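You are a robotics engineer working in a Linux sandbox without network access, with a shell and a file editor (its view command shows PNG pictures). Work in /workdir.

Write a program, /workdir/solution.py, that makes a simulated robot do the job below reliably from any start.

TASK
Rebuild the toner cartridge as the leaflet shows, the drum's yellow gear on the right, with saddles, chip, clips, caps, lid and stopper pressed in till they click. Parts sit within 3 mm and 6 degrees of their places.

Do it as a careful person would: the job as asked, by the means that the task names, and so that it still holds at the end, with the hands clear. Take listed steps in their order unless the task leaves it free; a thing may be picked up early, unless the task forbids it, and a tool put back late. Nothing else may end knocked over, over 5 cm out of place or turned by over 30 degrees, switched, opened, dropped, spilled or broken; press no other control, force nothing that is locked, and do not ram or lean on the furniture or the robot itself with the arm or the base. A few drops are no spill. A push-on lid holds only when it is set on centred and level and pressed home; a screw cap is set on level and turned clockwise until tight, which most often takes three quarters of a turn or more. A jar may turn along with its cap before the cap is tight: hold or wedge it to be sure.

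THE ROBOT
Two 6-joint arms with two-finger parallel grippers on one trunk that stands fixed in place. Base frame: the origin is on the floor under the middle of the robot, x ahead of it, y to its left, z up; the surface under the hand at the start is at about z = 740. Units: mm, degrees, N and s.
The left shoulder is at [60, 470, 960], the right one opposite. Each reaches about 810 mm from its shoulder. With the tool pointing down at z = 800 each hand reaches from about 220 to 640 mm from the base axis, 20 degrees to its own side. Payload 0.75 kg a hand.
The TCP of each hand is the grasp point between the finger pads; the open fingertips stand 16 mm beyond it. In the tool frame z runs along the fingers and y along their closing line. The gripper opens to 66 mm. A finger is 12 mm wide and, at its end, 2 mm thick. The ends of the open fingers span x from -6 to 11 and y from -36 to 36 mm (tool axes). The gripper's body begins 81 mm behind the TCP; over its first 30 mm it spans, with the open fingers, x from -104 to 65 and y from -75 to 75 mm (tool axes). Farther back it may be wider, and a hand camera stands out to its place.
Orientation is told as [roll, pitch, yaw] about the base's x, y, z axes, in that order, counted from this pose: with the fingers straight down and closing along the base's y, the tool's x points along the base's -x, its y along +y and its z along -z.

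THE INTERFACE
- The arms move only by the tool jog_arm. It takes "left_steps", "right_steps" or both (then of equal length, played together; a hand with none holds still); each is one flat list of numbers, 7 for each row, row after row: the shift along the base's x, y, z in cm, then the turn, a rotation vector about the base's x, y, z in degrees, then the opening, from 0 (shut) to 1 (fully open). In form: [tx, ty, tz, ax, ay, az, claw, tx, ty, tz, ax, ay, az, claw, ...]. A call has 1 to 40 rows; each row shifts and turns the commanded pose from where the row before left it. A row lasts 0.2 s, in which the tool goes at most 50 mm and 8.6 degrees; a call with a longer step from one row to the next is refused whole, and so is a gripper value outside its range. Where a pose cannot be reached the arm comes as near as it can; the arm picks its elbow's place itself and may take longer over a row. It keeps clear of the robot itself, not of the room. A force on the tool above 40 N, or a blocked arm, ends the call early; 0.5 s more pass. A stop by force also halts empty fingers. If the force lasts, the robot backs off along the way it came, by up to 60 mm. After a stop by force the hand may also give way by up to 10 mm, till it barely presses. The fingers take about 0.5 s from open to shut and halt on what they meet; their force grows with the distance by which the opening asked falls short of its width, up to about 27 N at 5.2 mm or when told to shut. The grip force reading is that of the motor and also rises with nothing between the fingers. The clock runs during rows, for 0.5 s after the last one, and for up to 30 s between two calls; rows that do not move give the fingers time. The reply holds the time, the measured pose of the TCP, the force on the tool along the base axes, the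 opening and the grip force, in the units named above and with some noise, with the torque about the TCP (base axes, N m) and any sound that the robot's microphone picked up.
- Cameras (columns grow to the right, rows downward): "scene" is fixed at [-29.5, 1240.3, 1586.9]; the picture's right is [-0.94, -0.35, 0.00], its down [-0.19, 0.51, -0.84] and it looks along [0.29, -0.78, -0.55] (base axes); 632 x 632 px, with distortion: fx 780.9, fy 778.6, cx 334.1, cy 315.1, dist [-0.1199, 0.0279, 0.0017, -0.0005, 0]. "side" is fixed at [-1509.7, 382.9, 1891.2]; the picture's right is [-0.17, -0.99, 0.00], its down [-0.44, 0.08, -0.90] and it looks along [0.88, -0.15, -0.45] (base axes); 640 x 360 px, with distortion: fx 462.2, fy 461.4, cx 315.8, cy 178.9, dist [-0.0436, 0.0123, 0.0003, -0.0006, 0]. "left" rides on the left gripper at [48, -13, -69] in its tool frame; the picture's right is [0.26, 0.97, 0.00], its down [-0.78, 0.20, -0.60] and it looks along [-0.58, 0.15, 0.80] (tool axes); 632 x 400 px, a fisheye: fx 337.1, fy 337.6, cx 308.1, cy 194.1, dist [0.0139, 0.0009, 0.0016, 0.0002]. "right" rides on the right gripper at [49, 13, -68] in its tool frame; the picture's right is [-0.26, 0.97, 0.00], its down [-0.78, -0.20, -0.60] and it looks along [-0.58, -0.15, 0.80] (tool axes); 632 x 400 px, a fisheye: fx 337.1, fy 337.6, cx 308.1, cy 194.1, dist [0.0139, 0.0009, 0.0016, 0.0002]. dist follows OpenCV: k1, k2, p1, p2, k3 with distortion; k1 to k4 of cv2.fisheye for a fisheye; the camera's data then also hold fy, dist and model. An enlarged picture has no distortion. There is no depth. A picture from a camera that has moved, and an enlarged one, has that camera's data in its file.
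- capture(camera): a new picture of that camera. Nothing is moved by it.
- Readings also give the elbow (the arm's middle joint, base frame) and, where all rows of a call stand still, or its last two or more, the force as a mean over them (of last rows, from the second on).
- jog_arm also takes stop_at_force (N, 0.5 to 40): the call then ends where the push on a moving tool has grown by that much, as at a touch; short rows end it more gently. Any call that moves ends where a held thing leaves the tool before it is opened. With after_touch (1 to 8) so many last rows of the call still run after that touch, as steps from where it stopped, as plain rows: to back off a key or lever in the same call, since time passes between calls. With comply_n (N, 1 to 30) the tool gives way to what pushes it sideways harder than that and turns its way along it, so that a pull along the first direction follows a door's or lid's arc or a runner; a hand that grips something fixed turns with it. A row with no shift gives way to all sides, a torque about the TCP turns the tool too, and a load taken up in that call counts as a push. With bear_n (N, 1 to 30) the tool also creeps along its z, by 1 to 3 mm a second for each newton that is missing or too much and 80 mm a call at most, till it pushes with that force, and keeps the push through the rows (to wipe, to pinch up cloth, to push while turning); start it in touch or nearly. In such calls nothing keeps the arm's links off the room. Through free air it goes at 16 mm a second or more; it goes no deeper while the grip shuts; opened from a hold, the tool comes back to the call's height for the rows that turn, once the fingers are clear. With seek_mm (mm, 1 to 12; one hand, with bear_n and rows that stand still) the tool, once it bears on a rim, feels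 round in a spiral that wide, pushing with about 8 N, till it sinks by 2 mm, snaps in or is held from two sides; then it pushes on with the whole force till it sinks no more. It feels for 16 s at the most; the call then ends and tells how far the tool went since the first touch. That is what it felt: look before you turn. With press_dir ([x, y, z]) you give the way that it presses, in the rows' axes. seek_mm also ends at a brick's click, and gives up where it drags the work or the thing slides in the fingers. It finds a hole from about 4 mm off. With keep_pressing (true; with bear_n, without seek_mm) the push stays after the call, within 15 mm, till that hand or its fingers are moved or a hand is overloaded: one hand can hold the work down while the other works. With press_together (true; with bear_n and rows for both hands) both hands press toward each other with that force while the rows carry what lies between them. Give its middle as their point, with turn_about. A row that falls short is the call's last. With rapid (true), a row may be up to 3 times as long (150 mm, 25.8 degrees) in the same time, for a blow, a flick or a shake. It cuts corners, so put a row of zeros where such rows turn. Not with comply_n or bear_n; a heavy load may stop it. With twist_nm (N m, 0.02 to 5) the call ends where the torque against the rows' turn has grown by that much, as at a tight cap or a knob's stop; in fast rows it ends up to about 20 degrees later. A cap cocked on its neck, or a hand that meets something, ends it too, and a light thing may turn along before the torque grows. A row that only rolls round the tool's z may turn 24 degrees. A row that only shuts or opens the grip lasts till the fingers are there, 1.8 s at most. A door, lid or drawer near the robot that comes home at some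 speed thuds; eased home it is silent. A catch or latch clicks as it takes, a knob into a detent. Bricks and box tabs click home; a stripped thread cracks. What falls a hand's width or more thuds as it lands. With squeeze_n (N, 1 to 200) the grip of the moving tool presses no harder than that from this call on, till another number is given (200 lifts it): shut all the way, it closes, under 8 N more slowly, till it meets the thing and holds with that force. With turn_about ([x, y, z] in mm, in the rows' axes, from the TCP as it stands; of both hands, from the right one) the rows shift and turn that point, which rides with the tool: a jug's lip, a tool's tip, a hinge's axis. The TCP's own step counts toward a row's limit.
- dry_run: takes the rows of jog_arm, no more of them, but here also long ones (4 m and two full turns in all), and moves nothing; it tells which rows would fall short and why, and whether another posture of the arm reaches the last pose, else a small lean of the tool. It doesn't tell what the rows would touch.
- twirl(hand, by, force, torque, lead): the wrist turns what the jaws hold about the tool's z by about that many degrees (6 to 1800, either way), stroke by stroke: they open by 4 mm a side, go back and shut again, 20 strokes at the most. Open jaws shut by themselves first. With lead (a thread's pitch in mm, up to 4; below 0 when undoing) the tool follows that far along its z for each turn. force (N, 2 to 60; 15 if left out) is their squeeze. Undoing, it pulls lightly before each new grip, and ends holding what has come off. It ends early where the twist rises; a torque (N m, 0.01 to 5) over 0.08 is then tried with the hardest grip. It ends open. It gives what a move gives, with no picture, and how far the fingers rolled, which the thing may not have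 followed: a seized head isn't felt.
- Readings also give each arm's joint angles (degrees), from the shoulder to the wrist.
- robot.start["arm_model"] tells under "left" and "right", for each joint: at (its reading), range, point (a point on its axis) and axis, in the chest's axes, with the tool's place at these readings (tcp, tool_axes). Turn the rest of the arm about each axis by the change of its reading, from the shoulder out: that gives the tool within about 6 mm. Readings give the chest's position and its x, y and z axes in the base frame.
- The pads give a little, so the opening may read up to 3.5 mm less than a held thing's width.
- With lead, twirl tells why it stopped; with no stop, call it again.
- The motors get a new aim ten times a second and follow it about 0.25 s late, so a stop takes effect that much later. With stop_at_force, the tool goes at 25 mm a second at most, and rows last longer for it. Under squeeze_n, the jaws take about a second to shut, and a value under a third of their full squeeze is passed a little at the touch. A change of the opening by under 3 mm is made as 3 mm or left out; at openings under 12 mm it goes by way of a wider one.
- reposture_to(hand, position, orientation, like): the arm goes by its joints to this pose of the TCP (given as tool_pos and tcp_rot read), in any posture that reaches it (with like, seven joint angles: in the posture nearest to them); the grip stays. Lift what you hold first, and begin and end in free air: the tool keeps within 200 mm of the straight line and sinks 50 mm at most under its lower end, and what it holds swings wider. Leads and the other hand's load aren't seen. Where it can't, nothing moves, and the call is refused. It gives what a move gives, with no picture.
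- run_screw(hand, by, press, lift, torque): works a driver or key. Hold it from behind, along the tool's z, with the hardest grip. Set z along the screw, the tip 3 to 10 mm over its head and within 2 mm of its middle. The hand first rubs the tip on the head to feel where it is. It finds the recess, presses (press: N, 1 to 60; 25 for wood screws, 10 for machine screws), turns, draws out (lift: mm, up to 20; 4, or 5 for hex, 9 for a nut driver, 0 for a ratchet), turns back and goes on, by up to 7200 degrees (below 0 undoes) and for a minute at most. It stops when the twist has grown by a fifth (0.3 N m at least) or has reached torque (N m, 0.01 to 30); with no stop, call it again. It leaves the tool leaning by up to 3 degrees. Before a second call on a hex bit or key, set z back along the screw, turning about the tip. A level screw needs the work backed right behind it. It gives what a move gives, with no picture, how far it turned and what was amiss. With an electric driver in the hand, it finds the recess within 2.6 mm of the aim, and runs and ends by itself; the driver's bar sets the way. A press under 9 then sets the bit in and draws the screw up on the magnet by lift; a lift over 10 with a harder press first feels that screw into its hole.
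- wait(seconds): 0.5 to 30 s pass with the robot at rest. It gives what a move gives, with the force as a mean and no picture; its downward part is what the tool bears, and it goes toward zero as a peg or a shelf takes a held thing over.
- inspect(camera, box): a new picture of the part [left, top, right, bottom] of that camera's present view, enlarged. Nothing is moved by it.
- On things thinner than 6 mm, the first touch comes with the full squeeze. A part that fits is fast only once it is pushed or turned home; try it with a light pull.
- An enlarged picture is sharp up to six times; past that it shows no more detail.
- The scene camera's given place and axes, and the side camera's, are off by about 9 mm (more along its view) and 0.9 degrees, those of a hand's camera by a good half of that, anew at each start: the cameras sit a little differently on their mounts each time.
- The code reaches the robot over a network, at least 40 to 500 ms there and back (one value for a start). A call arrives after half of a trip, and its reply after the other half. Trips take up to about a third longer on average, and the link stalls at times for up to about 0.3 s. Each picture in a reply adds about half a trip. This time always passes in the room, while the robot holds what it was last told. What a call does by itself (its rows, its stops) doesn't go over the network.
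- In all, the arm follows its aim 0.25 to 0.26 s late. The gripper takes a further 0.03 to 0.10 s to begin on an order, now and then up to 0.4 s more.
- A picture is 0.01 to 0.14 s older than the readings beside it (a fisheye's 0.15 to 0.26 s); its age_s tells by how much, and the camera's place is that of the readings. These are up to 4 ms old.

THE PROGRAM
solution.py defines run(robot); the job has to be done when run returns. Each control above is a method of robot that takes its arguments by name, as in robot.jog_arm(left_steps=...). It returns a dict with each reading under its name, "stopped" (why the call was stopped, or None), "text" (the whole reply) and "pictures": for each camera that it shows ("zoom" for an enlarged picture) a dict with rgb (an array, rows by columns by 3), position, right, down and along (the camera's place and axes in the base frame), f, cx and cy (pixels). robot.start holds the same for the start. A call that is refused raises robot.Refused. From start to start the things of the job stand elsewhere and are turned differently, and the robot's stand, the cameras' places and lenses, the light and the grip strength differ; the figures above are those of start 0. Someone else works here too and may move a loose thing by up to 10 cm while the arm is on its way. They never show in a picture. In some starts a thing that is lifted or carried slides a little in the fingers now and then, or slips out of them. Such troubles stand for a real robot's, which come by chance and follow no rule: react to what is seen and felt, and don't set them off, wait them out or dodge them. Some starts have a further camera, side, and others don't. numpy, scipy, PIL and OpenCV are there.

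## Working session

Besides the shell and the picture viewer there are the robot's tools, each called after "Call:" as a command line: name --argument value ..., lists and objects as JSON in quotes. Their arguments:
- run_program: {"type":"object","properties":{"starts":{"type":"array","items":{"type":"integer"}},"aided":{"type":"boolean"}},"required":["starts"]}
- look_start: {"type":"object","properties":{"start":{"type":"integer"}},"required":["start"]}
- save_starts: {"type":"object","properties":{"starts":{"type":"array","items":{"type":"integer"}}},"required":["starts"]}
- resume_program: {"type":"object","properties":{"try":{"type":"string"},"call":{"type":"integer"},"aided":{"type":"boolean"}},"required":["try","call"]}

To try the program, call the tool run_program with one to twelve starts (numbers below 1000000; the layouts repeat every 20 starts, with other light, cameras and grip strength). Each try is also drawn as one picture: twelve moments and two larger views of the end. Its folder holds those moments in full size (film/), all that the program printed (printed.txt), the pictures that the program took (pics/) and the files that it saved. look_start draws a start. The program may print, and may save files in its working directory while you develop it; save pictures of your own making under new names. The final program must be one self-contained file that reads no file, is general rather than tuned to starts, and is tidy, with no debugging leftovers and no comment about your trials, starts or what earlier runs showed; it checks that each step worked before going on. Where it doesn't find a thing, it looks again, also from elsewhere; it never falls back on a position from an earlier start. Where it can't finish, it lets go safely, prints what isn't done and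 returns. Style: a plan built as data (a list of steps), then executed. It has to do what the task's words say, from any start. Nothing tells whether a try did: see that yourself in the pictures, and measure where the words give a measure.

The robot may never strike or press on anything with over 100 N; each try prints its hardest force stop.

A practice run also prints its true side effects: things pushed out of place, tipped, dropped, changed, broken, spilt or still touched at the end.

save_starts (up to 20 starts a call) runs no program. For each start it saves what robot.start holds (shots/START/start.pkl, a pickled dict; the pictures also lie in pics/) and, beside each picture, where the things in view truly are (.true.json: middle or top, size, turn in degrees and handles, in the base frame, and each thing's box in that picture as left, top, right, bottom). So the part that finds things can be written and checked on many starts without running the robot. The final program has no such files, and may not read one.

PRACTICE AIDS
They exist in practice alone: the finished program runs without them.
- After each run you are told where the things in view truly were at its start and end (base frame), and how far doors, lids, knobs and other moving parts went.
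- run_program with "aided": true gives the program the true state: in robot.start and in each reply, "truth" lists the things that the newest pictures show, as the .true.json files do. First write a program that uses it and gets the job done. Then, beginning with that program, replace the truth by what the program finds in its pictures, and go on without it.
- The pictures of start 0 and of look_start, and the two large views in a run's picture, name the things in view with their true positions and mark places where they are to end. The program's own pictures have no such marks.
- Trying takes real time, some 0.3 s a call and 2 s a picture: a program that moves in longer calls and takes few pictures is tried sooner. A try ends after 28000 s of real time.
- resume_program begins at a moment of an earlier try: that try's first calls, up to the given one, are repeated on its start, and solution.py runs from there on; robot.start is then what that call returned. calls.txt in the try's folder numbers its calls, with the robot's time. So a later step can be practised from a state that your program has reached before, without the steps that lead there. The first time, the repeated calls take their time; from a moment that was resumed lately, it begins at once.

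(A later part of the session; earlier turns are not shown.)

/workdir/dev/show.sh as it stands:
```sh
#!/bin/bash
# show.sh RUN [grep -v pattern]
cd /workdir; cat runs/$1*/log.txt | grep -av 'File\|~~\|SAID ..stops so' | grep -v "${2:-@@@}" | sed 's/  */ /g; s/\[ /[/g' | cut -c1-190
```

```bash
cd /workdir; cat dev/src/80_hands.py 2>/dev/null || cat dev/src/80*
```

```text
# ---------------------------------------------------------------- taking, leaving and fitting

TIP = np.array([[3, 0, 14.0]])
STANDING = (4, 4, 0.7, 0.2, 0.2, 1)
# Where beside its seat, as the pictures have it, a part is tried in turn.
TRIES = [(0, 0), (0, 0), (1, 0), (-1, 0), (0, 1), (0, -1)]


class Hands(Planner):
    """The rig, able to move things."""
    under_way = None

    def room(self, part, tool, width):
        """How wide the fingers may open round a part there."""
        around = self.obstacles([part])
        plays = (play for play, margin in ((12, 3), (9, 2.5), (7, 2), (5, 1))
                 if not touches(fingers(shift(Z * margin) @ tool, width + play), around, margin))
        return min(FULL_GAP, width + next(plays, 3.5))

    def has_room(self, arm, tool):
        """Whether the hand, as it holds a part, can be there at a pinch."""
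        bodies = [b._replace(margin=b.margin / 2 - 0.5) for b in arm.bodies(arm.solve(tool), arm.gap + 1)]
        return arm.strain(tool) < np.inf and not touches(bodies, self.obstacles([arm.held]))

    def move(self, arm, goal, pace=8.0):
        arm.follow(arm.line(arm.tool, goal, pace))

    def close_in(self, arm, goal, way):
        """Go on along the way to the goal; returns how far short of it the fingertips stay."""
        def short():
            return (apply(goal, TIP) - apply(arm.tool, TIP))[0] @ way

        arm.advance(way * short())
        for _ in range(2):
            if 1 < short() < 6:
                arm.advance(way * min(short(), 3))
        LOG('    close in', short(), (apply(arm.tool, TIP) - apply(goal, TIP))[0])
        return short()

    def take(self, part, transfer):
        """Close the hand on a part, after a last look at it from just above."""
        arm, grasp, planned = transfer.arm, transfer.grasp, part.pose
        self.park(arm.twin)
        arm.opening, part.sure = self.room(part, planned @ grasp, transfer.width), False
        self.travel(arm, planned @ grasp @ shift(-Z * BACK))
        self.last_look(part, arm)
        goal = part.pose @ grasp
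        LOG('  take', part.name, arm.hand, arm.opening, step_between(planned @ grasp, goal))
        arm.approach(goal @ shift(-Z * 20), goal[:3, 2], TIP, 0.9)
        if self.close_in(arm, goal, goal[:3, 2]) > 3:
            arm.relax()
            raise Trouble('the fingers met something beside the %s' % part.name)
        self.close_on(arm, part, transfer.width)
        LOG('    gripped', arm.gap, transfer.width, step_between(goal, arm.tool))
        arm.held, arm.grasp = part, grasp @ shift((inv(goal) @ arm.tool)[:3, 3] * (1, 0, 1))

    def close_on(self, arm, part, width):
        arm.grip(0)
        if not max(width - 3.5, 0.5) < arm.gap < width + 2:
            self.release(arm, part, max(arm.gap, width))
            raise Trouble('the fingers missed the %s' % part.name)

    def release(self, arm, part, width):
        self.things()
        arm.held = None
        arm.grip(self.room(part, arm.tool, width))
        self.move(arm, arm.tool @ shift(-Z * 15), 4)
        self.move(arm, arm.tool @ shift(Z * (15 - BACK)))

    def in_hand(self, arm, shots):
        """A model of the held part as the shots have it between the fingers, where it may have slid or turned."""
        def slid(pose, xs, zs, tilts):
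            return [tool @ moved_about(inv(tool) @ pose, TIP[0], np.array([x, 0, z, 0, tilt, 0])) for x, z, tilt in product(xs, zs, tilts)]

        part, tool = arm.held, arm.tool
        model = Model(part.solid, tool @ inv(arm.grasp), (2.5, 0.7, 1.5, 1.5, 4, 1.5), tool[:3, :3])
        if part.kind.long:
            pose, found = best_fit(model, slid(model.pose, [0], [0], (-2.5, 2.5)), shots, 3)
            if found < 0.7:
                pose, _ = best_fit(model, [pose, *slid(model.pose, [0], (-3, 0, 3), np.arange(-10, 11, 2.5))], shots, 3)
            pose, found = best_fit(model, [pose @ shift(X * x) for x in (-8, -4, 0, 4, 8)], shots, 3)
        else:
            pose, found = best_fit(model, [], shots, 3)
            if found < 0.7:
                pose, found = best_fit(model, [pose, *slid(model.pose, (-4, 0, 4), (-5, 0, 3), range(-60, 61, 15))], shots, 3)
        pinched = touches(fingers(tool, arm.gap), [Body(part.solid, pose)], 3)
        LOG('    in hand', part.name, found, step_between(inv(tool) @ model.pose @ shift(part.solid.middle), inv(tool) @ pose @ shift(part.solid.middle)), arm.gap, pinched)
        DUMP('hand', [(part.name, shot, model.pose, pose) for shot in shots])
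        return model._replace(pose=pose) if found > 0.35 and pinched else model

    def check_grasp(self, arm):
        self.things()
        part = arm.held
        shots = [self.shoot(arm, bounds(part.solid, part.pose, 8))] + (self.close_ups(arm, part) if part.kind.long else [])
        arm.grasp = inv(self.in_hand(arm, shots).pose) @ arm.tool

    def put_down(self, part, transfer):
        """Leave the held part on the table: as planned, or as it hangs if it is too far askew in the fingers."""
        arm, planned = transfer.arm, transfer.end @ transfer.grasp
        self.travel(arm, shift(Z * LIFT) @ planned)
        self.check_grasp(arm)
        goal = transfer.end @ arm.grasp
        part.sure = self.has_room(arm, goal)
        if not part.sure:
            lowest, due = (apply(pose, part.solid.corners)[:, 2].min() for pose in (planned @ inv(arm.grasp), transfer.end))
            goal = shift(Z * max(due - lowest, 1)) @ planned
        arm.approach(shift(Z * 9) @ goal, -Z, TIP, 3)
        self.close_in(arm, shift(-Z) @ goal, -Z)
        self.release(arm, part, transfer.width)
        part.pose = shift(*(part.middle - apply(transfer.end, part.solid.middle))[:2], 0) @ transfer.end

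    def shell_near(self, shot):
        """The shell's pose in a shot that shows some of it, from about where it should be."""
        shell = Model(self.shell.solid, self.shell.pose, STANDING)
        turned = [spun(shell.pose, self.shell.middle, angle) for angle in (-1.5, 0, 1.5)]
        pose, found = best_fit(shell, slide(shell.solid, turned, shot, 10)[:2], [shot], 2.5)
        if found < 0.68:
            pose, _ = best_fit(shell._replace(pose=pose), shell.pose @ about(Z, 60) @ shift(X * 3) @ inv(about(Z, 60)), [shot], 2.5)
        return pose

    def watch(self, part, eyes, model_of):
        """Look at a part at the shell from these arms, and fit the shell and a model of the part to their shots.
        Sets the shell's pose as the first camera has it; returns the part's pose and the share of its edges found."""
        self.things()
        around = bounds(part.solid, part.pose, 14 if part.kind.long else 36)
        groups = [[self.shoot(eye, around), *self.close_ups(eye, part)] for eye in eyes]
        seen = [self.shell_near(group[0]) for group in groups]
        LOG('    shell', *[step_between(self.shell.pose, pose) for pose in seen])
        DUMP('shell', [('shell', group[0], self.shell.pose, pose) for group, pose in zip(groups, seen)])
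        for group, pose in zip(groups, seen):
            for shot in group:
                shot.camera = seen[0] @ inv(pose) @ shot.camera
        shots = sum(groups, [])
        model = model_of(shots if part.kind.long else [group[-1] for group in groups])
        (pose, found), result = fit_all([Model(self.shell.solid, seen[0], STANDING), model], shots, 2, loose=True)
        LOG('    joint', found, result[1], step_between(self.shell.pose, pose))
        if found < 0.4:
            raise Trouble('the shell is not where it was')
        self.shell.pose = pose
        return result

    def watch_held(self, arm, eyes):
        pose, found = self.watch(arm.held, eyes, partial(self.in_hand, arm))
        if found < 0.35:
            raise Trouble('the %s cannot be made out in the hand' % arm.held.name)
        arm.grasp = inv(pose) @ arm.tool

    def observer(self, arm, part):
        """Bring the other arm's camera to watch the part from another side, both ends of a long one; a list of that arm, if it can."""
        self.things()
        across = np.eye(3) - part.kind.long * np.outer(part.pose[:3, 0], part.pose[:3, 0])
        own = unit((part.middle - (arm.tool @ arm.mount)[:3, 3]) @ across)

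        def alike(other, poses):
            return 2 * (unit((part.middle - (poses @ other.mount)[:, :3, 3]) @ across) @ own) ** 2

        if part.kind.long:
            ends = np.concatenate([grid_over(end, 18, 18) for end in apply(part.pose, part.ends)])
            other = self.face([arm.twin], ends, (260, 320), (15, 30, 45), [part, self.shell], alike, 1)
        else:
            other = self.face([arm.twin], apply(part.pose, thinned(part.solid.skin, 24)), (170, 230, 290), (15, 30, 45, 58), [part], alike, 0.8)
        LOG('    observer', other is not None, other and self.share_seen(other, other.tool, 66, ends, [part, self.shell]) if part.kind.long else '', alike(other, other.tool[None]) if other else '')
        return [other] if other else []

    def insert(self, part, transfer):
        """Bring the held part to its seat, press it home if it is one that clicks, and let go."""
        arm, seat = transfer.arm, shift(-Z * part.drop) @ inv(self.place) @ transfer.end
        sunk = (1.5, 1.5, min(part.entry - 2.5, 4)) if part.push else (np.inf, np.inf, (part.entry + part.drop) / 2)
        self.shell.sure = False

        def above(height, aside=(0, 0)):
            return self.shell.pose @ shift(*aside, height) @ seat @ arm.grasp

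        def miss():
            return apply(inv(self.shell.pose) @ arm.tool @ inv(arm.grasp), part.ends) - apply(seat, part.ends)

        def check_room():
            if not self.has_room(arm, above(1 if part.push else part.drop + 4)):
                raise Trouble('the %s sits askew in the fingers' % part.name)

        self.travel(arm, above(LIFT + part.drop))
        try:
            self.watch_held(arm, [arm])
        except Trouble:
            self.watch_held(arm, [arm] + self.observer(arm, part))
        check_room()
        self.move(arm, above(part.entry + 11), 6)
        eyes = [arm] + self.observer(arm, part)
        for aside in TRIES:
            self.watch_held(arm, eyes)
            check_room()
            arm.approach(above(part.entry + 3.5, aside), -Z, apply(inv(arm.grasp), part.ends), 0.8 if part.kind.long else 0.6)
            lead = arm.aim - arm.angles
            arm.advance(-Z * (miss()[:, 2].mean() - (part.entry - 3 if part.push else part.drop - 0.5)))
            LOG('  down', aside, miss().ravel())
            if part.push:
                self.press(arm, part, lead, lambda: miss()[:, 2].max() > 0.75 * part.entry)
                LOG('  pressed', self.latched(part), miss().ravel())
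            elif miss()[:, 2].mean() > part.drop + 1:
                arm.advance(-Z * min(miss()[:, 2].mean() - part.drop, 4))
            arm.relax()
            if part.push and self.latched(part):
                self.shell.pose = self.shell.pose @ shift(*miss().mean(0)[:2], 0)
                break
            self.watch_held(arm, eyes)
            LOG('  rests', miss().ravel())
            if (np.abs(miss()) < sunk).all():
                break
            self.move(arm, shift(Z * (part.entry + 11 - miss()[:, 2].min())) @ arm.tool, 4)
        else:
            raise Trouble('the %s does not go into its place' % part.name)
        self.release(arm, part, transfer.width)
        if not part.push and not self.seated(part, eyes) and not self.seated(part, self.onlookers(part)):
            raise Trouble('the %s has not sunk into its seat' % part.name)
        self.mark(part, True)

    def onlookers(self, part):
        """Bring both cameras to where they see a part in the shell from above; a list of the arms that got there."""
        self.withdraw()
        arm = self.find_shell()
        return [arm] + self.observer(arm, part)

    def seated(self, part, eyes):
        """Whether a part that was only laid in has sunk into its seat at both ends."""
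        seat, middle = part.seat, apply(part.seat, part.solid.middle)

        def lying(shots):
            model = Model(part.solid, self.shell.pose @ seat, (2, 2, 2, 3, 3, 3))
            raised = [self.shell.pose @ moved_about(seat, middle, np.r_[0, 0, (a + b) / 2, 0, np.degrees((a - b) / 250), 0])
                      for a, b in product((0, part.entry / 2, part.entry), repeat=2) if a or b]
            return model._replace(pose=best_fit(model, raised, shots, 3)[0])

        part.pose = self.shell.pose @ seat
        part.pose, found = self.watch(part, eyes, lying)
        miss = apply(inv(self.shell.pose) @ part.pose, part.ends) - apply(seat, part.ends)
        LOG('  seated', found, miss.ravel())
        part.sure = found > 0.5
        return part.sure and np.abs(miss[:, :2]).max() < 3 and miss[:, 2].max() < 3

    def mark(self, part, fitted):
        """A part that is fitted counts as a piece of the shell."""
        part.fitted = fitted
        self.shell.solid = Solid(SHAPES['shell'] + [p._replace(a=apply(other.seat, p.a), b=apply(other.seat, p.b))
                                                    for other in self.parts if other.fitted for p in other.solid.pieces], 1.5)

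    def press(self, arm, part, lead, blocked=lambda: False):
        """Push a part straight down, ever harder till it clicks, unless it is blocked above its guide."""
        contact = arm.tool
        for force in range(4, part.push + 1, 4):
            felt = np.linalg.norm(arm.reply[arm.hand + '_contact_force'])
            if self.latched(part) or felt > 34 or force > 8 and blocked():
                break
            self.things()
            level = shift(Z * (arm.tool - contact)[2, 3]) @ contact
            arm.command([arm.solve(level) + lead + arm.yielding(part.middle, -Z * force)] * 3)
            LOG('    press', force, (apply(arm.tool, TIP) - apply(contact, TIP))[0], np.array(arm.reply[arm.hand + '_contact_force']), arm.gap)

    def push_home(self, part):
        """Press on a part that stands in its place with the shut fingertips of the hand that reaches it best."""
        def tool(hold, height):
            return self.shell.pose @ part.seat @ part.button @ shift(Z * height) @ hold @ shift(-3, 0, -16)

        holds = [(arm, lean, yaw @ turn(np.r_[lean, 0]) @ DOWN) for arm in self.arms for yaw in about(Z, 90)
                 for lean in np.array([(0, 0), (10, 0), (-10, 0), (0, 10), (0, -10), (20, 0), (-20, 0)])]
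        for arm, _, hold in sorted(holds, key=lambda h: h[0].strain(tool(h[2], 0)) + np.abs(h[1]).sum() / 20):
            if (arm.strain(tool(hold, 0)) < np.inf and not cramped(arm, tool(hold, -25), 0)
                    and not touches(arm.bodies(arm.solve(tool(hold, 7)), 0), self.obstacles(), 1)):
                self.park(arm.twin)
                arm.opening, part.pose = 0, self.shell.pose @ part.seat
                self.travel(arm, tool(hold, LIFT))
                self.shell.pose = self.shell_near(self.shoot(arm, bounds(part.solid, part.pose, 36)))
                arm.approach(tool(hold, 10), -Z, TIP, 0.8)
                lead = arm.aim - arm.angles
                arm.advance(-Z * 9)
                self.press(arm, part, lead)
                LOG('  pushed home', part.name, self.latched(), (inv(tool(hold, 0)) @ arm.tool)[:3, 3])
                self.move(arm, tool(hold, LIFT), 6)
                return

    def secure(self, part):
        """Press this part and then its neighbours till all have clicked."""
        clicking = [other for other in self.parts if other.fitted and other.push]
        nearest = sorted(clicking, key=lambda other: np.linalg.norm(other.seat - part.seat))[:3]
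        for other in nearest:
            self.push_home(other)
            if self.latched():
                return
        self.mark(nearest[0], False)
        raise Trouble('the %s does not click home' % nearest[0].name)

    def carry(self, part, direct=True):
        """Make the next transfer of a part on its way to its seat."""
        transfer = self.next_transfer(part, direct)
        self.under_way = part, transfer
        self.take(part, transfer)
        self.move(transfer.arm, shift(Z * LIFT) @ transfer.arm.tool, 6)
        self.check_grasp(transfer.arm)
        (self.insert if transfer.final else self.put_down)(part, transfer)
        self.under_way = None

    def rake(self, part):
        """Draw a long flat part that is hard to get at toward the robot with the shut fingertips; whether that was done."""
        around = self.obstacles([part])
        if not part.kind.long or part.kind.rolls or Stand(self.arms, part.kind, part.pose, around).easiest() < 4:
            return False
        way = -np.sign(part.pose[0, 1]) * part.pose[:3, 1]
        behind = (part.middle - way * (part.solid.high[1] + 20))[:2]
        for length, lean, yaw, arm in product((70, 40), (20, 30, 40), TWICE, self.arms):
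            hold = turn(np.cross(Z, way) * lean) @ turn(Z * heading(way)) @ yaw @ DOWN @ shift(-3, 0, -16)
            start = shift(*behind, TABLE + 2 + lean / 12) @ hold
            stroke = np.array([shift(way * far + Z * high) @ start for far, high in ((0, LIFT), (0, 0), (length + 12, 0), (length, LIFT))])
            drawn = shift(way * length) @ part.pose
            if (arm.strain(stroke).max() < np.inf and self.clear(arm, list(arm.solve(stroke)), 1, around, 0)
                    and not touches([Body(part.solid, drawn)], self.things([part]) + self.background, 10)):
                LOG('rake', part.name, length, lean, arm.hand)
                self.park(arm.twin)
                arm.opening, part.sure = 0, False
                self.travel(arm, stroke[0])
                arm.approach(shift(Z * 12) @ start, -Z, TIP, 3)
                self.close_in(arm, start, -Z)
                arm.follow(arm.line(start, stroke[2], 4), trust=0)
                LOG('  raked', step_between(stroke[2], arm.tool))
                self.move(arm, stroke[3])
                part.pose = drawn
                return True
        return False

    def position_shell(self):
        """Slide the shell to where both arms reach it, after clearing its way."""
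        shell, self.place = self.shell, self.workplace()
        LOG('workplace', shell.pose[:3, 3], self.place[:3, 3])
        if self.place is shell.pose:
            return
        for part in self.parts:
            if not part.fitted and touches([part.body], self.track(self.place), 10):
                self.carry(part, direct=False)
        around = self.obstacles([shell])
        start, end = (Stand(self.arms, shell.kind, pose, around + [Body(shell.solid, pose)]) for pose in (shell.pose, self.place))
        start.shun(shell.failed)
        _, chain = cheapest_chain(start, [], end, True)
        if chain:
            transfer = self.transfer_of(shell.kind, chain)
            self.under_way = shell, transfer
            self.take(shell, transfer)
            self.move(transfer.arm, self.place @ transfer.grasp, 6)
            self.release(transfer.arm, shell, transfer.width)
            self.under_way = None
            self.find_shell()
        self.place = shell.pose

    def install(self, part):
        """Bring a part into its seat, by way of the table if it has to be taken anew, and see that all stays there."""
        for _ in range(8):
            self.catch_up()
            missing = [other for other in self.parts[:self.parts.index(part) + 1] if not other.fitted]
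            if not self.latched():
                self.secure(part)
            elif missing:
                self.position_shell()
                if not self.rake(missing[0]):
                    self.carry(missing[0])
            else:
                return
        raise Trouble('the %s does not come to lie as it should' % part.name)

    def recover(self):
        """After trouble: put back what is still held, and draw the hands up from the table."""
        part, transfer = self.under_way or (None, None)
        if part and part.push and self.latched(part):
            self.mark(part, True)
        for arm in self.arms:
            arm.grip(arm.opening)
            if arm.held and (arm.gap < 0.5 or part is self.shell or part.fitted):
                self.release(arm, part, transfer.width)
                part.pose = part.pose if part.fitted else shift(*part.middle[:2], 0) @ spun(part.kind.rests[0], Z, heading(part.pose[:, 0]))
            if apply(arm.tool, TIP)[0, 2] < TABLE + 110:
                self.move(arm, shift(Z * LIFT) @ arm.tool if arm.held else arm.tool @ shift(-Z * BACK), 6)
        if part:
            if transfer.arm.held:
                self.put_down(part, transfer._replace(end=transfer.start))
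                part.sure = False
            part.failed.append(transfer)
        self.under_way, self.shell.sure = None, False

    def withdraw(self):
        for arm in self.arms:
            self.park(arm)
```

Call:
resume_program --try "044_start83" --call 944

```text
start 83: the program ran to its end; ended at 3220 s after 70 calls; force stops 0; side effects: none; picture: runs/045_start83/film.png
truly, at the start (base frame, mm): cartridge shell middle [531.0, 5.0, 763.0], turned -87.0 degrees; charge roller middle [461.0, 291.0, 762.0], turned -70.0 degrees; toner auger middle [510.0, 309.0, 763.0], turned -70.0 degrees; developer roller middle [559.0, 326.0, 763.0], turned -70.0 degrees; imaging drum middle [608.0, 344.0, 768.0], turned -70.0 degrees; drum wiper middle [404.0, -422.0, 746.0], turned 106.0 degrees; drum cover middle [693.0, -428.0, 745.0], turned 119.0 degrees; white roller saddle middle [353.0, 20.0, 746.0], turned -63.0 degrees; wiper clip middle [403.0, -64.0, 746.0], turned -89.0 degrees; bearing cap middle [314.0, 129.0, 746.0], turned -42.0 degrees; blue roller saddle middle [428.0, 136.0, 747.0], turned -103.0 degrees; wiper clip middle [419.0, -100.0, 746.0], turned -146.0 degrees; bearing cap middle [363.0, -97.0, 746.0], turned -8.0 degrees; counter chip middle [389.0, 31.0, 751.0], turned -97.0 degrees; hopper lid middle [510.0, -310.0, 750.0], turned -90.0 degrees; hopper stopper middle [442.0, -266.0, 750.0], turned 72.0 degrees
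truly, at the end (base frame, mm): cartridge shell middle [415.0, -4.0, 763.0], turned -89.0 degrees; charge roller middle [396.0, -5.0, 756.0], turned 91.0 degrees; toner auger middle [463.0, -4.0, 756.0], turned 91.0 degrees; developer roller middle [429.0, -4.0, 767.0], turned 91.0 degrees; imaging drum middle [407.0, -4.0, 772.0], turned -89.0 degrees; drum wiper middle [380.0, -5.0, 776.0], turned -89.0 degrees; drum cover middle [416.0, -3.0, 790.0], turned -89.0 degrees; white roller saddle middle [395.0, 104.0, 751.0], turned -89.0 degrees; wiper clip middle [378.0, -116.0, 779.0], turned -165.0 degrees; bearing cap middle [418.0, -131.0, 790.0], turned 91.0 degrees; blue roller saddle middle [398.0, -112.0, 751.0], turned 91.0 degrees; wiper clip middle [375.0, 108.0, 779.0], turned -29.0 degrees; bearing cap middle [414.0, 124.0, 790.0], turned -89.0 degrees; counter chip middle [354.0, 65.0, 755.0], turned 91.0 degrees; hopper lid middle [463.0, -3.0, 777.0], turned -89.0 degrees; hopper stopper middle [465.0, -88.0, 781.0], turned -103.0 degrees
The cartridge is rebuilt.
```

View /workdir/runs/045_start83/film.png

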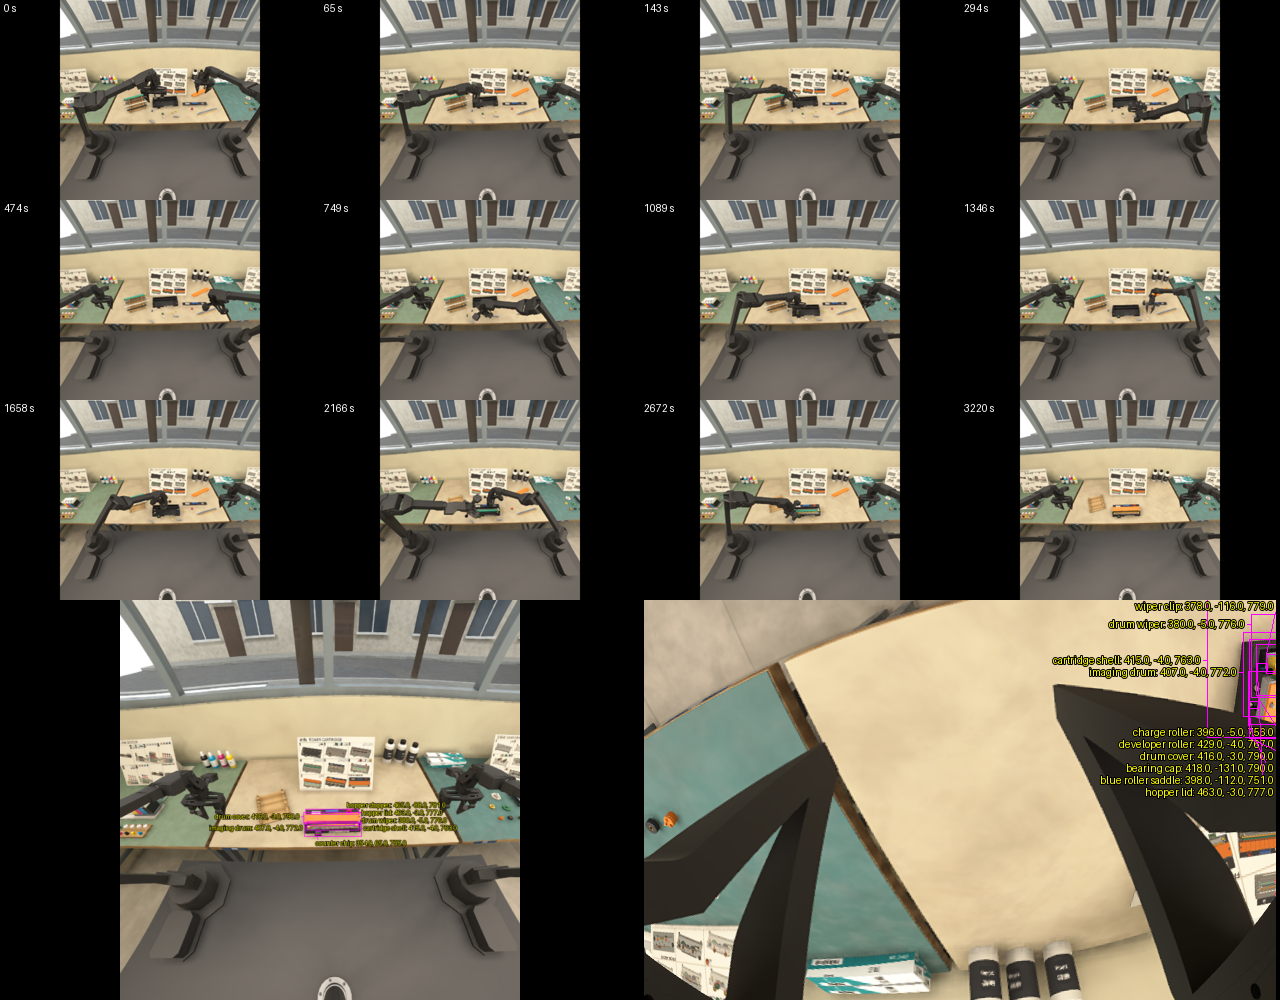

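```bash
cd /workdir; cut -c1-170 runs/045_start83/printed.txt | tail -60
```

```text
The cartridge is rebuilt.
```

```bash
cd /workdir; ls runs/045_start83; cat dev/sh.sh; cat dev/tr.sh; W=150 dev/sh.sh 045_start83 0 2000 | tail -60
```

```text
calls.txt
dump.pkl
film
film.png
log.txt
pics
printed.txt
solution.py
state1010.pkl
state1014.pkl
#!/bin/bash
# sh.sh RUN LO HI
cd /workdir; dev/show.sh $1 'matches\|fits\|solved\|calib\|workplace' | awk -F'[][]' -v a=$2 -v b=$3 '$2>=a && $2<=b' | cut -c1-${W:-150}
#!/bin/bash
for d in /workdir/runs/$1*; do echo "${d##*_start} $(grep -a 'TROUBLE\|CRASH\|pushed home' $d/log.txt | sed 's/TROUBLE //; s/fit the //; s/  */ /g' | cut -c1-${W:-80} | uniq -f1 | tr '\n' '|')"; done
[944] STEP 16 fit the cover
[944] rake cover 70 30 right
[944] TROUBLE fit the cover: there is no free way for the right arm
[946] STEP 16 fit the cover
[949] find shell 0.6 [-0.26 -0.02 0.57 0.38 -0.14 0.09]
[951] recognise cover 1.36 1.36 [691.76 -424.11 744.8 ] [0. -0. 1.] -61
[951] rake cover 70 30 right
[953] approach 1 2.89
[954] close in -0.76 [1.73 -1.12 -0.76]
[955] raked [-0.18 1.59 0.07 0.03 -0.03 0.29]
[959] recognise cover 1.27 1.27 [624.61 -461.21 744.85] [0. -0. 1.] -59
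[959] plan cover 0.21 R(624,-461,up2)8°w48=0.1 R(412,-2,up2)8°w48=0.1
[962] last look cover 1.27 [0.32 0.18 1.03 0.04 0.02 -0.04]
[962] take cover right 60 [0.33 0.16 1.03 0.04 0.02 -0.04]
[965] approach 3 0.7
[967] close in -0.11 [2.49 0.05 0.05]
[968] gripped 47.3 48 [2.28 -0.17 -0.17 0.07 -0.52 -0.15]
[971] in hand cover 0.94 [-0.29 -0.1 0.15 -0.41 -0.36 -0.22] 47.3 True
[977] shell [0.59 -0.59 0.08 -0.01 -0.01 -0.17]
[977] in hand cover 0.91 [-0.26 0.03 -0.28 0.03 0.17 0.06] 47.3 True
[977] joint 0.61 0.91 [0.58 -0.58 0.1 -0.01 -0.01 -0.18]
[980] observer True 1.0 [0.65]
[985] shell [-0.03 0.52 0.71 -0.02 0.04 0.22] [0.2 0.47 0.06 0.01 -0.02 0.05]
[985] in hand cover 0.95 [0.94 -0.1 0.45 -0.16 -0.35 -0.12] 47.3 True
[985] joint 0.67 0.96 [0.09 0.41 0.94 0.12 0.12 0.09]
[991] approach 6 0.92
[992] down (0, 0) [-1.17 1.14 4.57 -1.15 0.84 7.66]
[999] shell [1.29 1.18 -0.27 0.14 -0.03 -0.02] [0.53 1.14 -0.68 0. -0.1 -0.02]
[999] in hand cover 0.85 [0.05 0.13 -0.29 0.25 -0.77 0.13] 47.3 True
[999] joint 0.6 0.94 [1.2 0.89 -0.2 0.17 -0.15 -0.07]
[999] rests [-0.62 -0.57 -0.03 -0.62 0.38 -0.3 ]
[1007] shell [-0.22 0.34 0.36 0.01 0.04 0.01] [-0.45 0.16 -0.26 -0.1 -0.07 0.1 ]
[1007] joint 0.67 0.9 [-0.22 0.39 0.48 -0.02 0.05 -0. ]
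[1007] seated 0.9 [-0.75 0.57 -0.5 -0.75 -0.13 -0.43]
[1010] find shell 0.59 [-1.19 -0.1 1.2 0.25 1.28 0.12]
[1010] STATE 17
[1010] STEP 17 draw the hands back
[1014] STATE 18
[1014] END The cartridge is rebuilt.
[1014] cpu 21.09
```

```bash
cd /workdir; cat dev/src/60_rig.py dev/src/90_plan.py
```

```text
# ---------------------------------------------------------------- moving about and looking

FURNITURE = _, PLATFORM, _ = [Body(Solid([piece], 200), np.eye(4)) for piece in (
    box(150, 1000, -1000, 1000, 600, TABLE), box(-400, 168, -700, 700, 600, 840), box(765, 1000, -1000, 1000, 600, 1000))]
UNKNOWN = Body(Solid([prism(1, -400, 400, [(560, TABLE), (800, TABLE), (800, 990), (620, 990)]),
                      box(100, 800, -700, 700, TABLE, TABLE + 42)], 200), np.eye(4))
FOOTPRINT = Solid([box(-132, 132, -61, 58.5, 0, 47), box(-86, -54, -77, -61, 0, 47)], 20)
DOWN = turn(Y * 180)
SHOULDER = np.eye(6)[1]


def grid_over(middle, half_x, half_y):
    return middle + np.array([(x * half_x, y * half_y, 0) for x in (-1, 0, 1) for y in (-1, 0, 1)])


def bounds(solid, pose, margin=0.0):
    return apply(pose, list(product(*zip(solid.low - margin, solid.high + margin))))


class Rig:
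    """Both arms among the things on the table."""

    def __init__(self, robot, parts):
        self.robot, self.sounds = robot, []
        self.arms = [Arm(robot, hand, self.sounds) for hand in ('left', 'right')]
        self.arms[0].twin, self.arms[1].twin = self.arms[::-1]
        self.shell, self.parts = Part('shell'), parts
        self.rack, self.background = Part('rack'), [UNKNOWN]
        self.edge = self.place = None
        self.random = np.random.default_rng(0)

    def latched(self, part=None):
        """Whether the fitted parts that click, and this one, have all been heard to, and none to come out since."""
        due = sum(other.push > 0 and (other.fitted or other is part) for other in self.parts)
        return self.sounds.count('snap') - self.sounds.count('pop') >= due

    def things(self, but=()):
        """The bodies of all that has been found, held things too. What is fitted counts as part of the shell."""
        for arm in self.arms:
            if arm.held:
                arm.held.pose = arm.tool @ inv(arm.grasp)
        return [p.body for p in [self.shell, self.rack, *self.parts] if p.pose is not None and not p.fitted and p not in but]

    def obstacles(self, but=()):
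        return FURNITURE + self.background + self.things(but)

    def clear(self, arm, path, margin, obstacles, gap):
        """Whether the arm, with what it holds, keeps that far from the obstacles and its twin along a path of joint angles."""
        other = arm.twin
        around = obstacles + [b._replace(margin=b.margin + 25) for b in other.bodies(other.angles, other.gap)]
        for q in path[::4] + path:
            links, load = arm.bodies(q, gap), arm.load(q)
            if touches(load, links[3:]) or touches(links + load, around, margin):
                return False
        return True

    def route(self, arm, goal):
        """A path of joint angles through free air to a tool pose, or None. It may rise from the shoulder at first and fall at
        last, past what is already close at that end. If it can, it stays high above the table."""
        start, end, around, gap = arm.angles, arm.solve(goal), self.obstacles([arm.held]), max(arm.gap, arm.opening)
        first, last = ([body for body in around if not touches(arm.bodies(q, arm.gap) + arm.load(q), [body], 7)] for q in (start, end))
        floors = min(arm.lowest(start) - 5, arm.lowest(end) - 5, TABLE + 80), TABLE
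        for floor, (rise, fall) in product(floors, ((0, 0), (6, 6), (0, 12), (12, 0), (12, 12), (22, 22), (35, 0), (35, 35))):
            up, over = start - SHOULDER * rise, end - SHOULDER * fall
            legs = [(a, b, near) for a, b, near in ((start, up, first), (up, over, around), (over, end, last)) if (a != b).any()]
            if min(up[1], over[1]) > LOWEST[1] - 5 and all(
                    min(map(arm.lowest, path)) > floor and self.clear(arm, [q for q in path if np.abs(q - start).max() > 2.5], 7, near, gap)
                    for a, b, near in legs for path in [arm.sweep(a, b, 18)]):
                LOG('      fits route', floor, rise, fall)
                return [q for a, b, _ in legs for q in arm.sweep(a, b, 20 if arm.held else 32)] or [end]

    def travel(self, arm, goal):
        path = self.route(arm, goal)
        if path is None and not self.parked(arm.twin):
            self.park(arm.twin)
            path = self.route(arm, goal)
        if path is None:
            raise Trouble('there is no free way for the %s arm' % arm.hand)
        arm.follow(path)

    def look_from(self, arm, goal):
        """Take an empty hand to a viewpoint, and its fingers out of the view."""
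        self.travel(arm, goal)
        if arm.opening < FULL_GAP:
            arm.grip(FULL_GAP)

    def parking(self, arm):
        return shift(300, -450 * arm.side, 960) @ DOWN

    def parked(self, arm):
        return np.linalg.norm(step_between(arm.tool, self.parking(arm))) < 40

    def park(self, arm):
        if not self.parked(arm):
            up = arm.angles - SHOULDER * 15
            arm.follow(self.route(arm, self.parking(arm)) or arm.sweep(arm.angles, up) + arm.sweep(up, arm.solve(self.parking(arm))))

    def screens(self, arm, tool, gap, but):
        """What may stand in the view of an arm's camera."""
        other = arm.twin
        others = [b._replace(margin=b.margin * 1.5 + 1) for b in other.bodies(other.angles, other.gap)]
        return fingers(tool, gap, 0.25 if arm.held else 1.5) + others + [b._replace(margin=0.7) for b in self.things(but)]

    def shoot(self, arm, points=None, but=()):
        """A picture from an arm's camera, enlarged to take in the points if there are any; but: what is looked at."""
        camera = arm.tool @ arm.mount
        if points is None:
            reply = self.robot.capture(camera=arm.hand)
        else:
            size = np.array(arm.lens['rgb'].shape[1::-1])
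            uv = np.clip(pixels(arm.lens, apply(inv(camera), points)), 0, size)
            least = max(105, 60 * arm.lens['f'] / np.linalg.norm(np.mean(points, 0) - camera[:3, 3]))
            half = np.minimum(max(np.ptp(uv, axis=0).max(), least), size) / 2
            middle = np.clip((uv.min(0) + uv.max(0)) / 2, half, size - half)
            frame = [int(v) for v in (*(middle - half), *(middle + half))]
            reply = self.robot.inspect(camera=arm.hand, box=frame)
        self.sounds += clicks_in(reply)
        return Shot(reply['pictures'][arm.hand if points is None else 'zoom'], camera, self.screens(arm, arm.tool, arm.gap, but))

    def close_ups(self, arm, part):
        """Shots that show a part large: each end in view of a long one, all of a small one in that hand."""
        if not part.kind.long:
            return [self.shoot(arm, bounds(part.solid, part.pose, 8))] if arm.held else []
        ends = apply(part.pose, part.ends)
        return [self.shoot(arm, grid_over(end, 25, 25)) for end in ends if self.share_seen(arm, arm.tool, arm.gap, end[None], [part, self.shell])]

    def viewpoints(self, arm, target, distances, leans):
        """Tool poses within reach whose camera has the target in front of it, with their strain."""
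        ray = apply(arm.mount @ turn(X * 11), Z) - arm.mount[:3, 3]
        spins = about(Z, 20) @ turn(X * 180) @ upright(ray) @ shift(-arm.mount[:3, 3])
        poses = np.concatenate([shift(target) @ turn(Z * side) @ turn(Y * lean) @ shift(Z * distance) @ spins
                                for distance in distances for lean in leans for side in range(0, 360, 30 if lean else 360)])
        strain = arm.strain(poses)
        return poses[strain < np.inf], strain[strain < np.inf]

    def share_seen(self, arm, tool, gap, points, but):
        return View(arm.lens, tool @ arm.mount, self.screens(arm, tool, gap, but)).sees(points).mean()

    def face(self, arms, points, distances, leans, but=(), dislike=None, enough=0.95):
        """Bring one of the arms to where its camera sees the points; returns that arm, or None."""
        target, options = points.mean(0), []
        for arm in arms:
            poses, cost = self.viewpoints(arm, target, distances, leans)
            cost += np.abs(arm.solve(poses) - arm.angles) @ [1, 1, 1, 1, 1, 0.5] / 400
            cost += dislike(arm, poses) if dislike else 0
            options += [(c, arm, pose) for c, pose in zip(cost, poses)]
        options.sort(key=lambda option: option[0])
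        for need in (enough, 0.75 * enough, 0.4 * enough):
            for _, arm, pose in options[:1000]:
                if self.share_seen(arm, pose, FULL_GAP, points, but) >= need and self.clear(arm, [arm.solve(pose)], 25, self.obstacles(), FULL_GAP):
                    self.look_from(arm, pose)
                    return arm
# ---------------------------------------------------------------- the job

Step = namedtuple('Step', 'name action tries')


def leaflet():
    """The parts in the leaflet's order, each with its seat in the shell."""
    return [
        Part('chip', (-69.85, -69.05, 4), entry=9, push=24),
        Part('white saddle', (-108, -27.95, 4), entry=5, push=28),
        Part('blue saddle', (108, -27.95, 4), entry=5, push=28),
        Part('charge roller', (0, -27.95, 16.5), entry=8.5),
        Part('developer roller', (0, 4.15, 27), entry=20),
        Part('drum', (0, -16.9, 32), entry=20, drop=5),
        Part('auger', (0, 39.2, 16), entry=19, drop=11),
        Part('lid', (0, 38.7, 27), entry=5, push=36),
        Part('wiper', (0, -48.5, 29.8), entry=11.2),
        Part('stopper', (85, 38.7, 30), entry=6, push=32),
        Part('cap', (-127.5, -8.35, 40.2), entry=7, push=24, button=(0, 8, 12)),
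        Part('cap', (127.5, -8.35, 40.2), entry=7, push=24, button=(0, 8, 12)),
        Part('clip', (-112, -48.5, 31.8), entry=9, push=28),
        Part('clip', (112, -48.5, 31.8), entry=9, push=28),
        Part('cover', (0, -8.35, 45.8), entry=7.6),
    ]


def plan_for(hands):
    return [Step('calibrate the arms on the shell', hands.calibrate, 3),
            Step('look the table over', hands.survey, 3),
            *[Step('fit the ' + part.name, partial(hands.install, part), 8) for part in hands.parts],
            Step('draw the hands back', hands.withdraw, 3)]


def succeeds(step, hands):
    """Try a step till it works, recovering after each trouble."""
    for attempt in range(step.tries):
        try:
            if attempt:
                hands.recover()
            step.action()
            return True
        except (Trouble, hands.robot.Refused, np.linalg.LinAlgError) as trouble:
            print('%s: %s' % (step.name, trouble))
    return False


def execute(plan, hands):
    for k, step in enumerate(plan):
        if not succeeds(step, hands):
            succeeds(Step('let go', hands.recover, 3), hands)
            succeeds(plan[-1], hands)
            print('Not done: %s.' % ', '.join(rest.name for rest in plan[k:]))
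            return
    print('The cartridge is rebuilt.')


def run(robot):
    hands = Hands(robot, leaflet())
    execute(plan_for(hands), hands)
```

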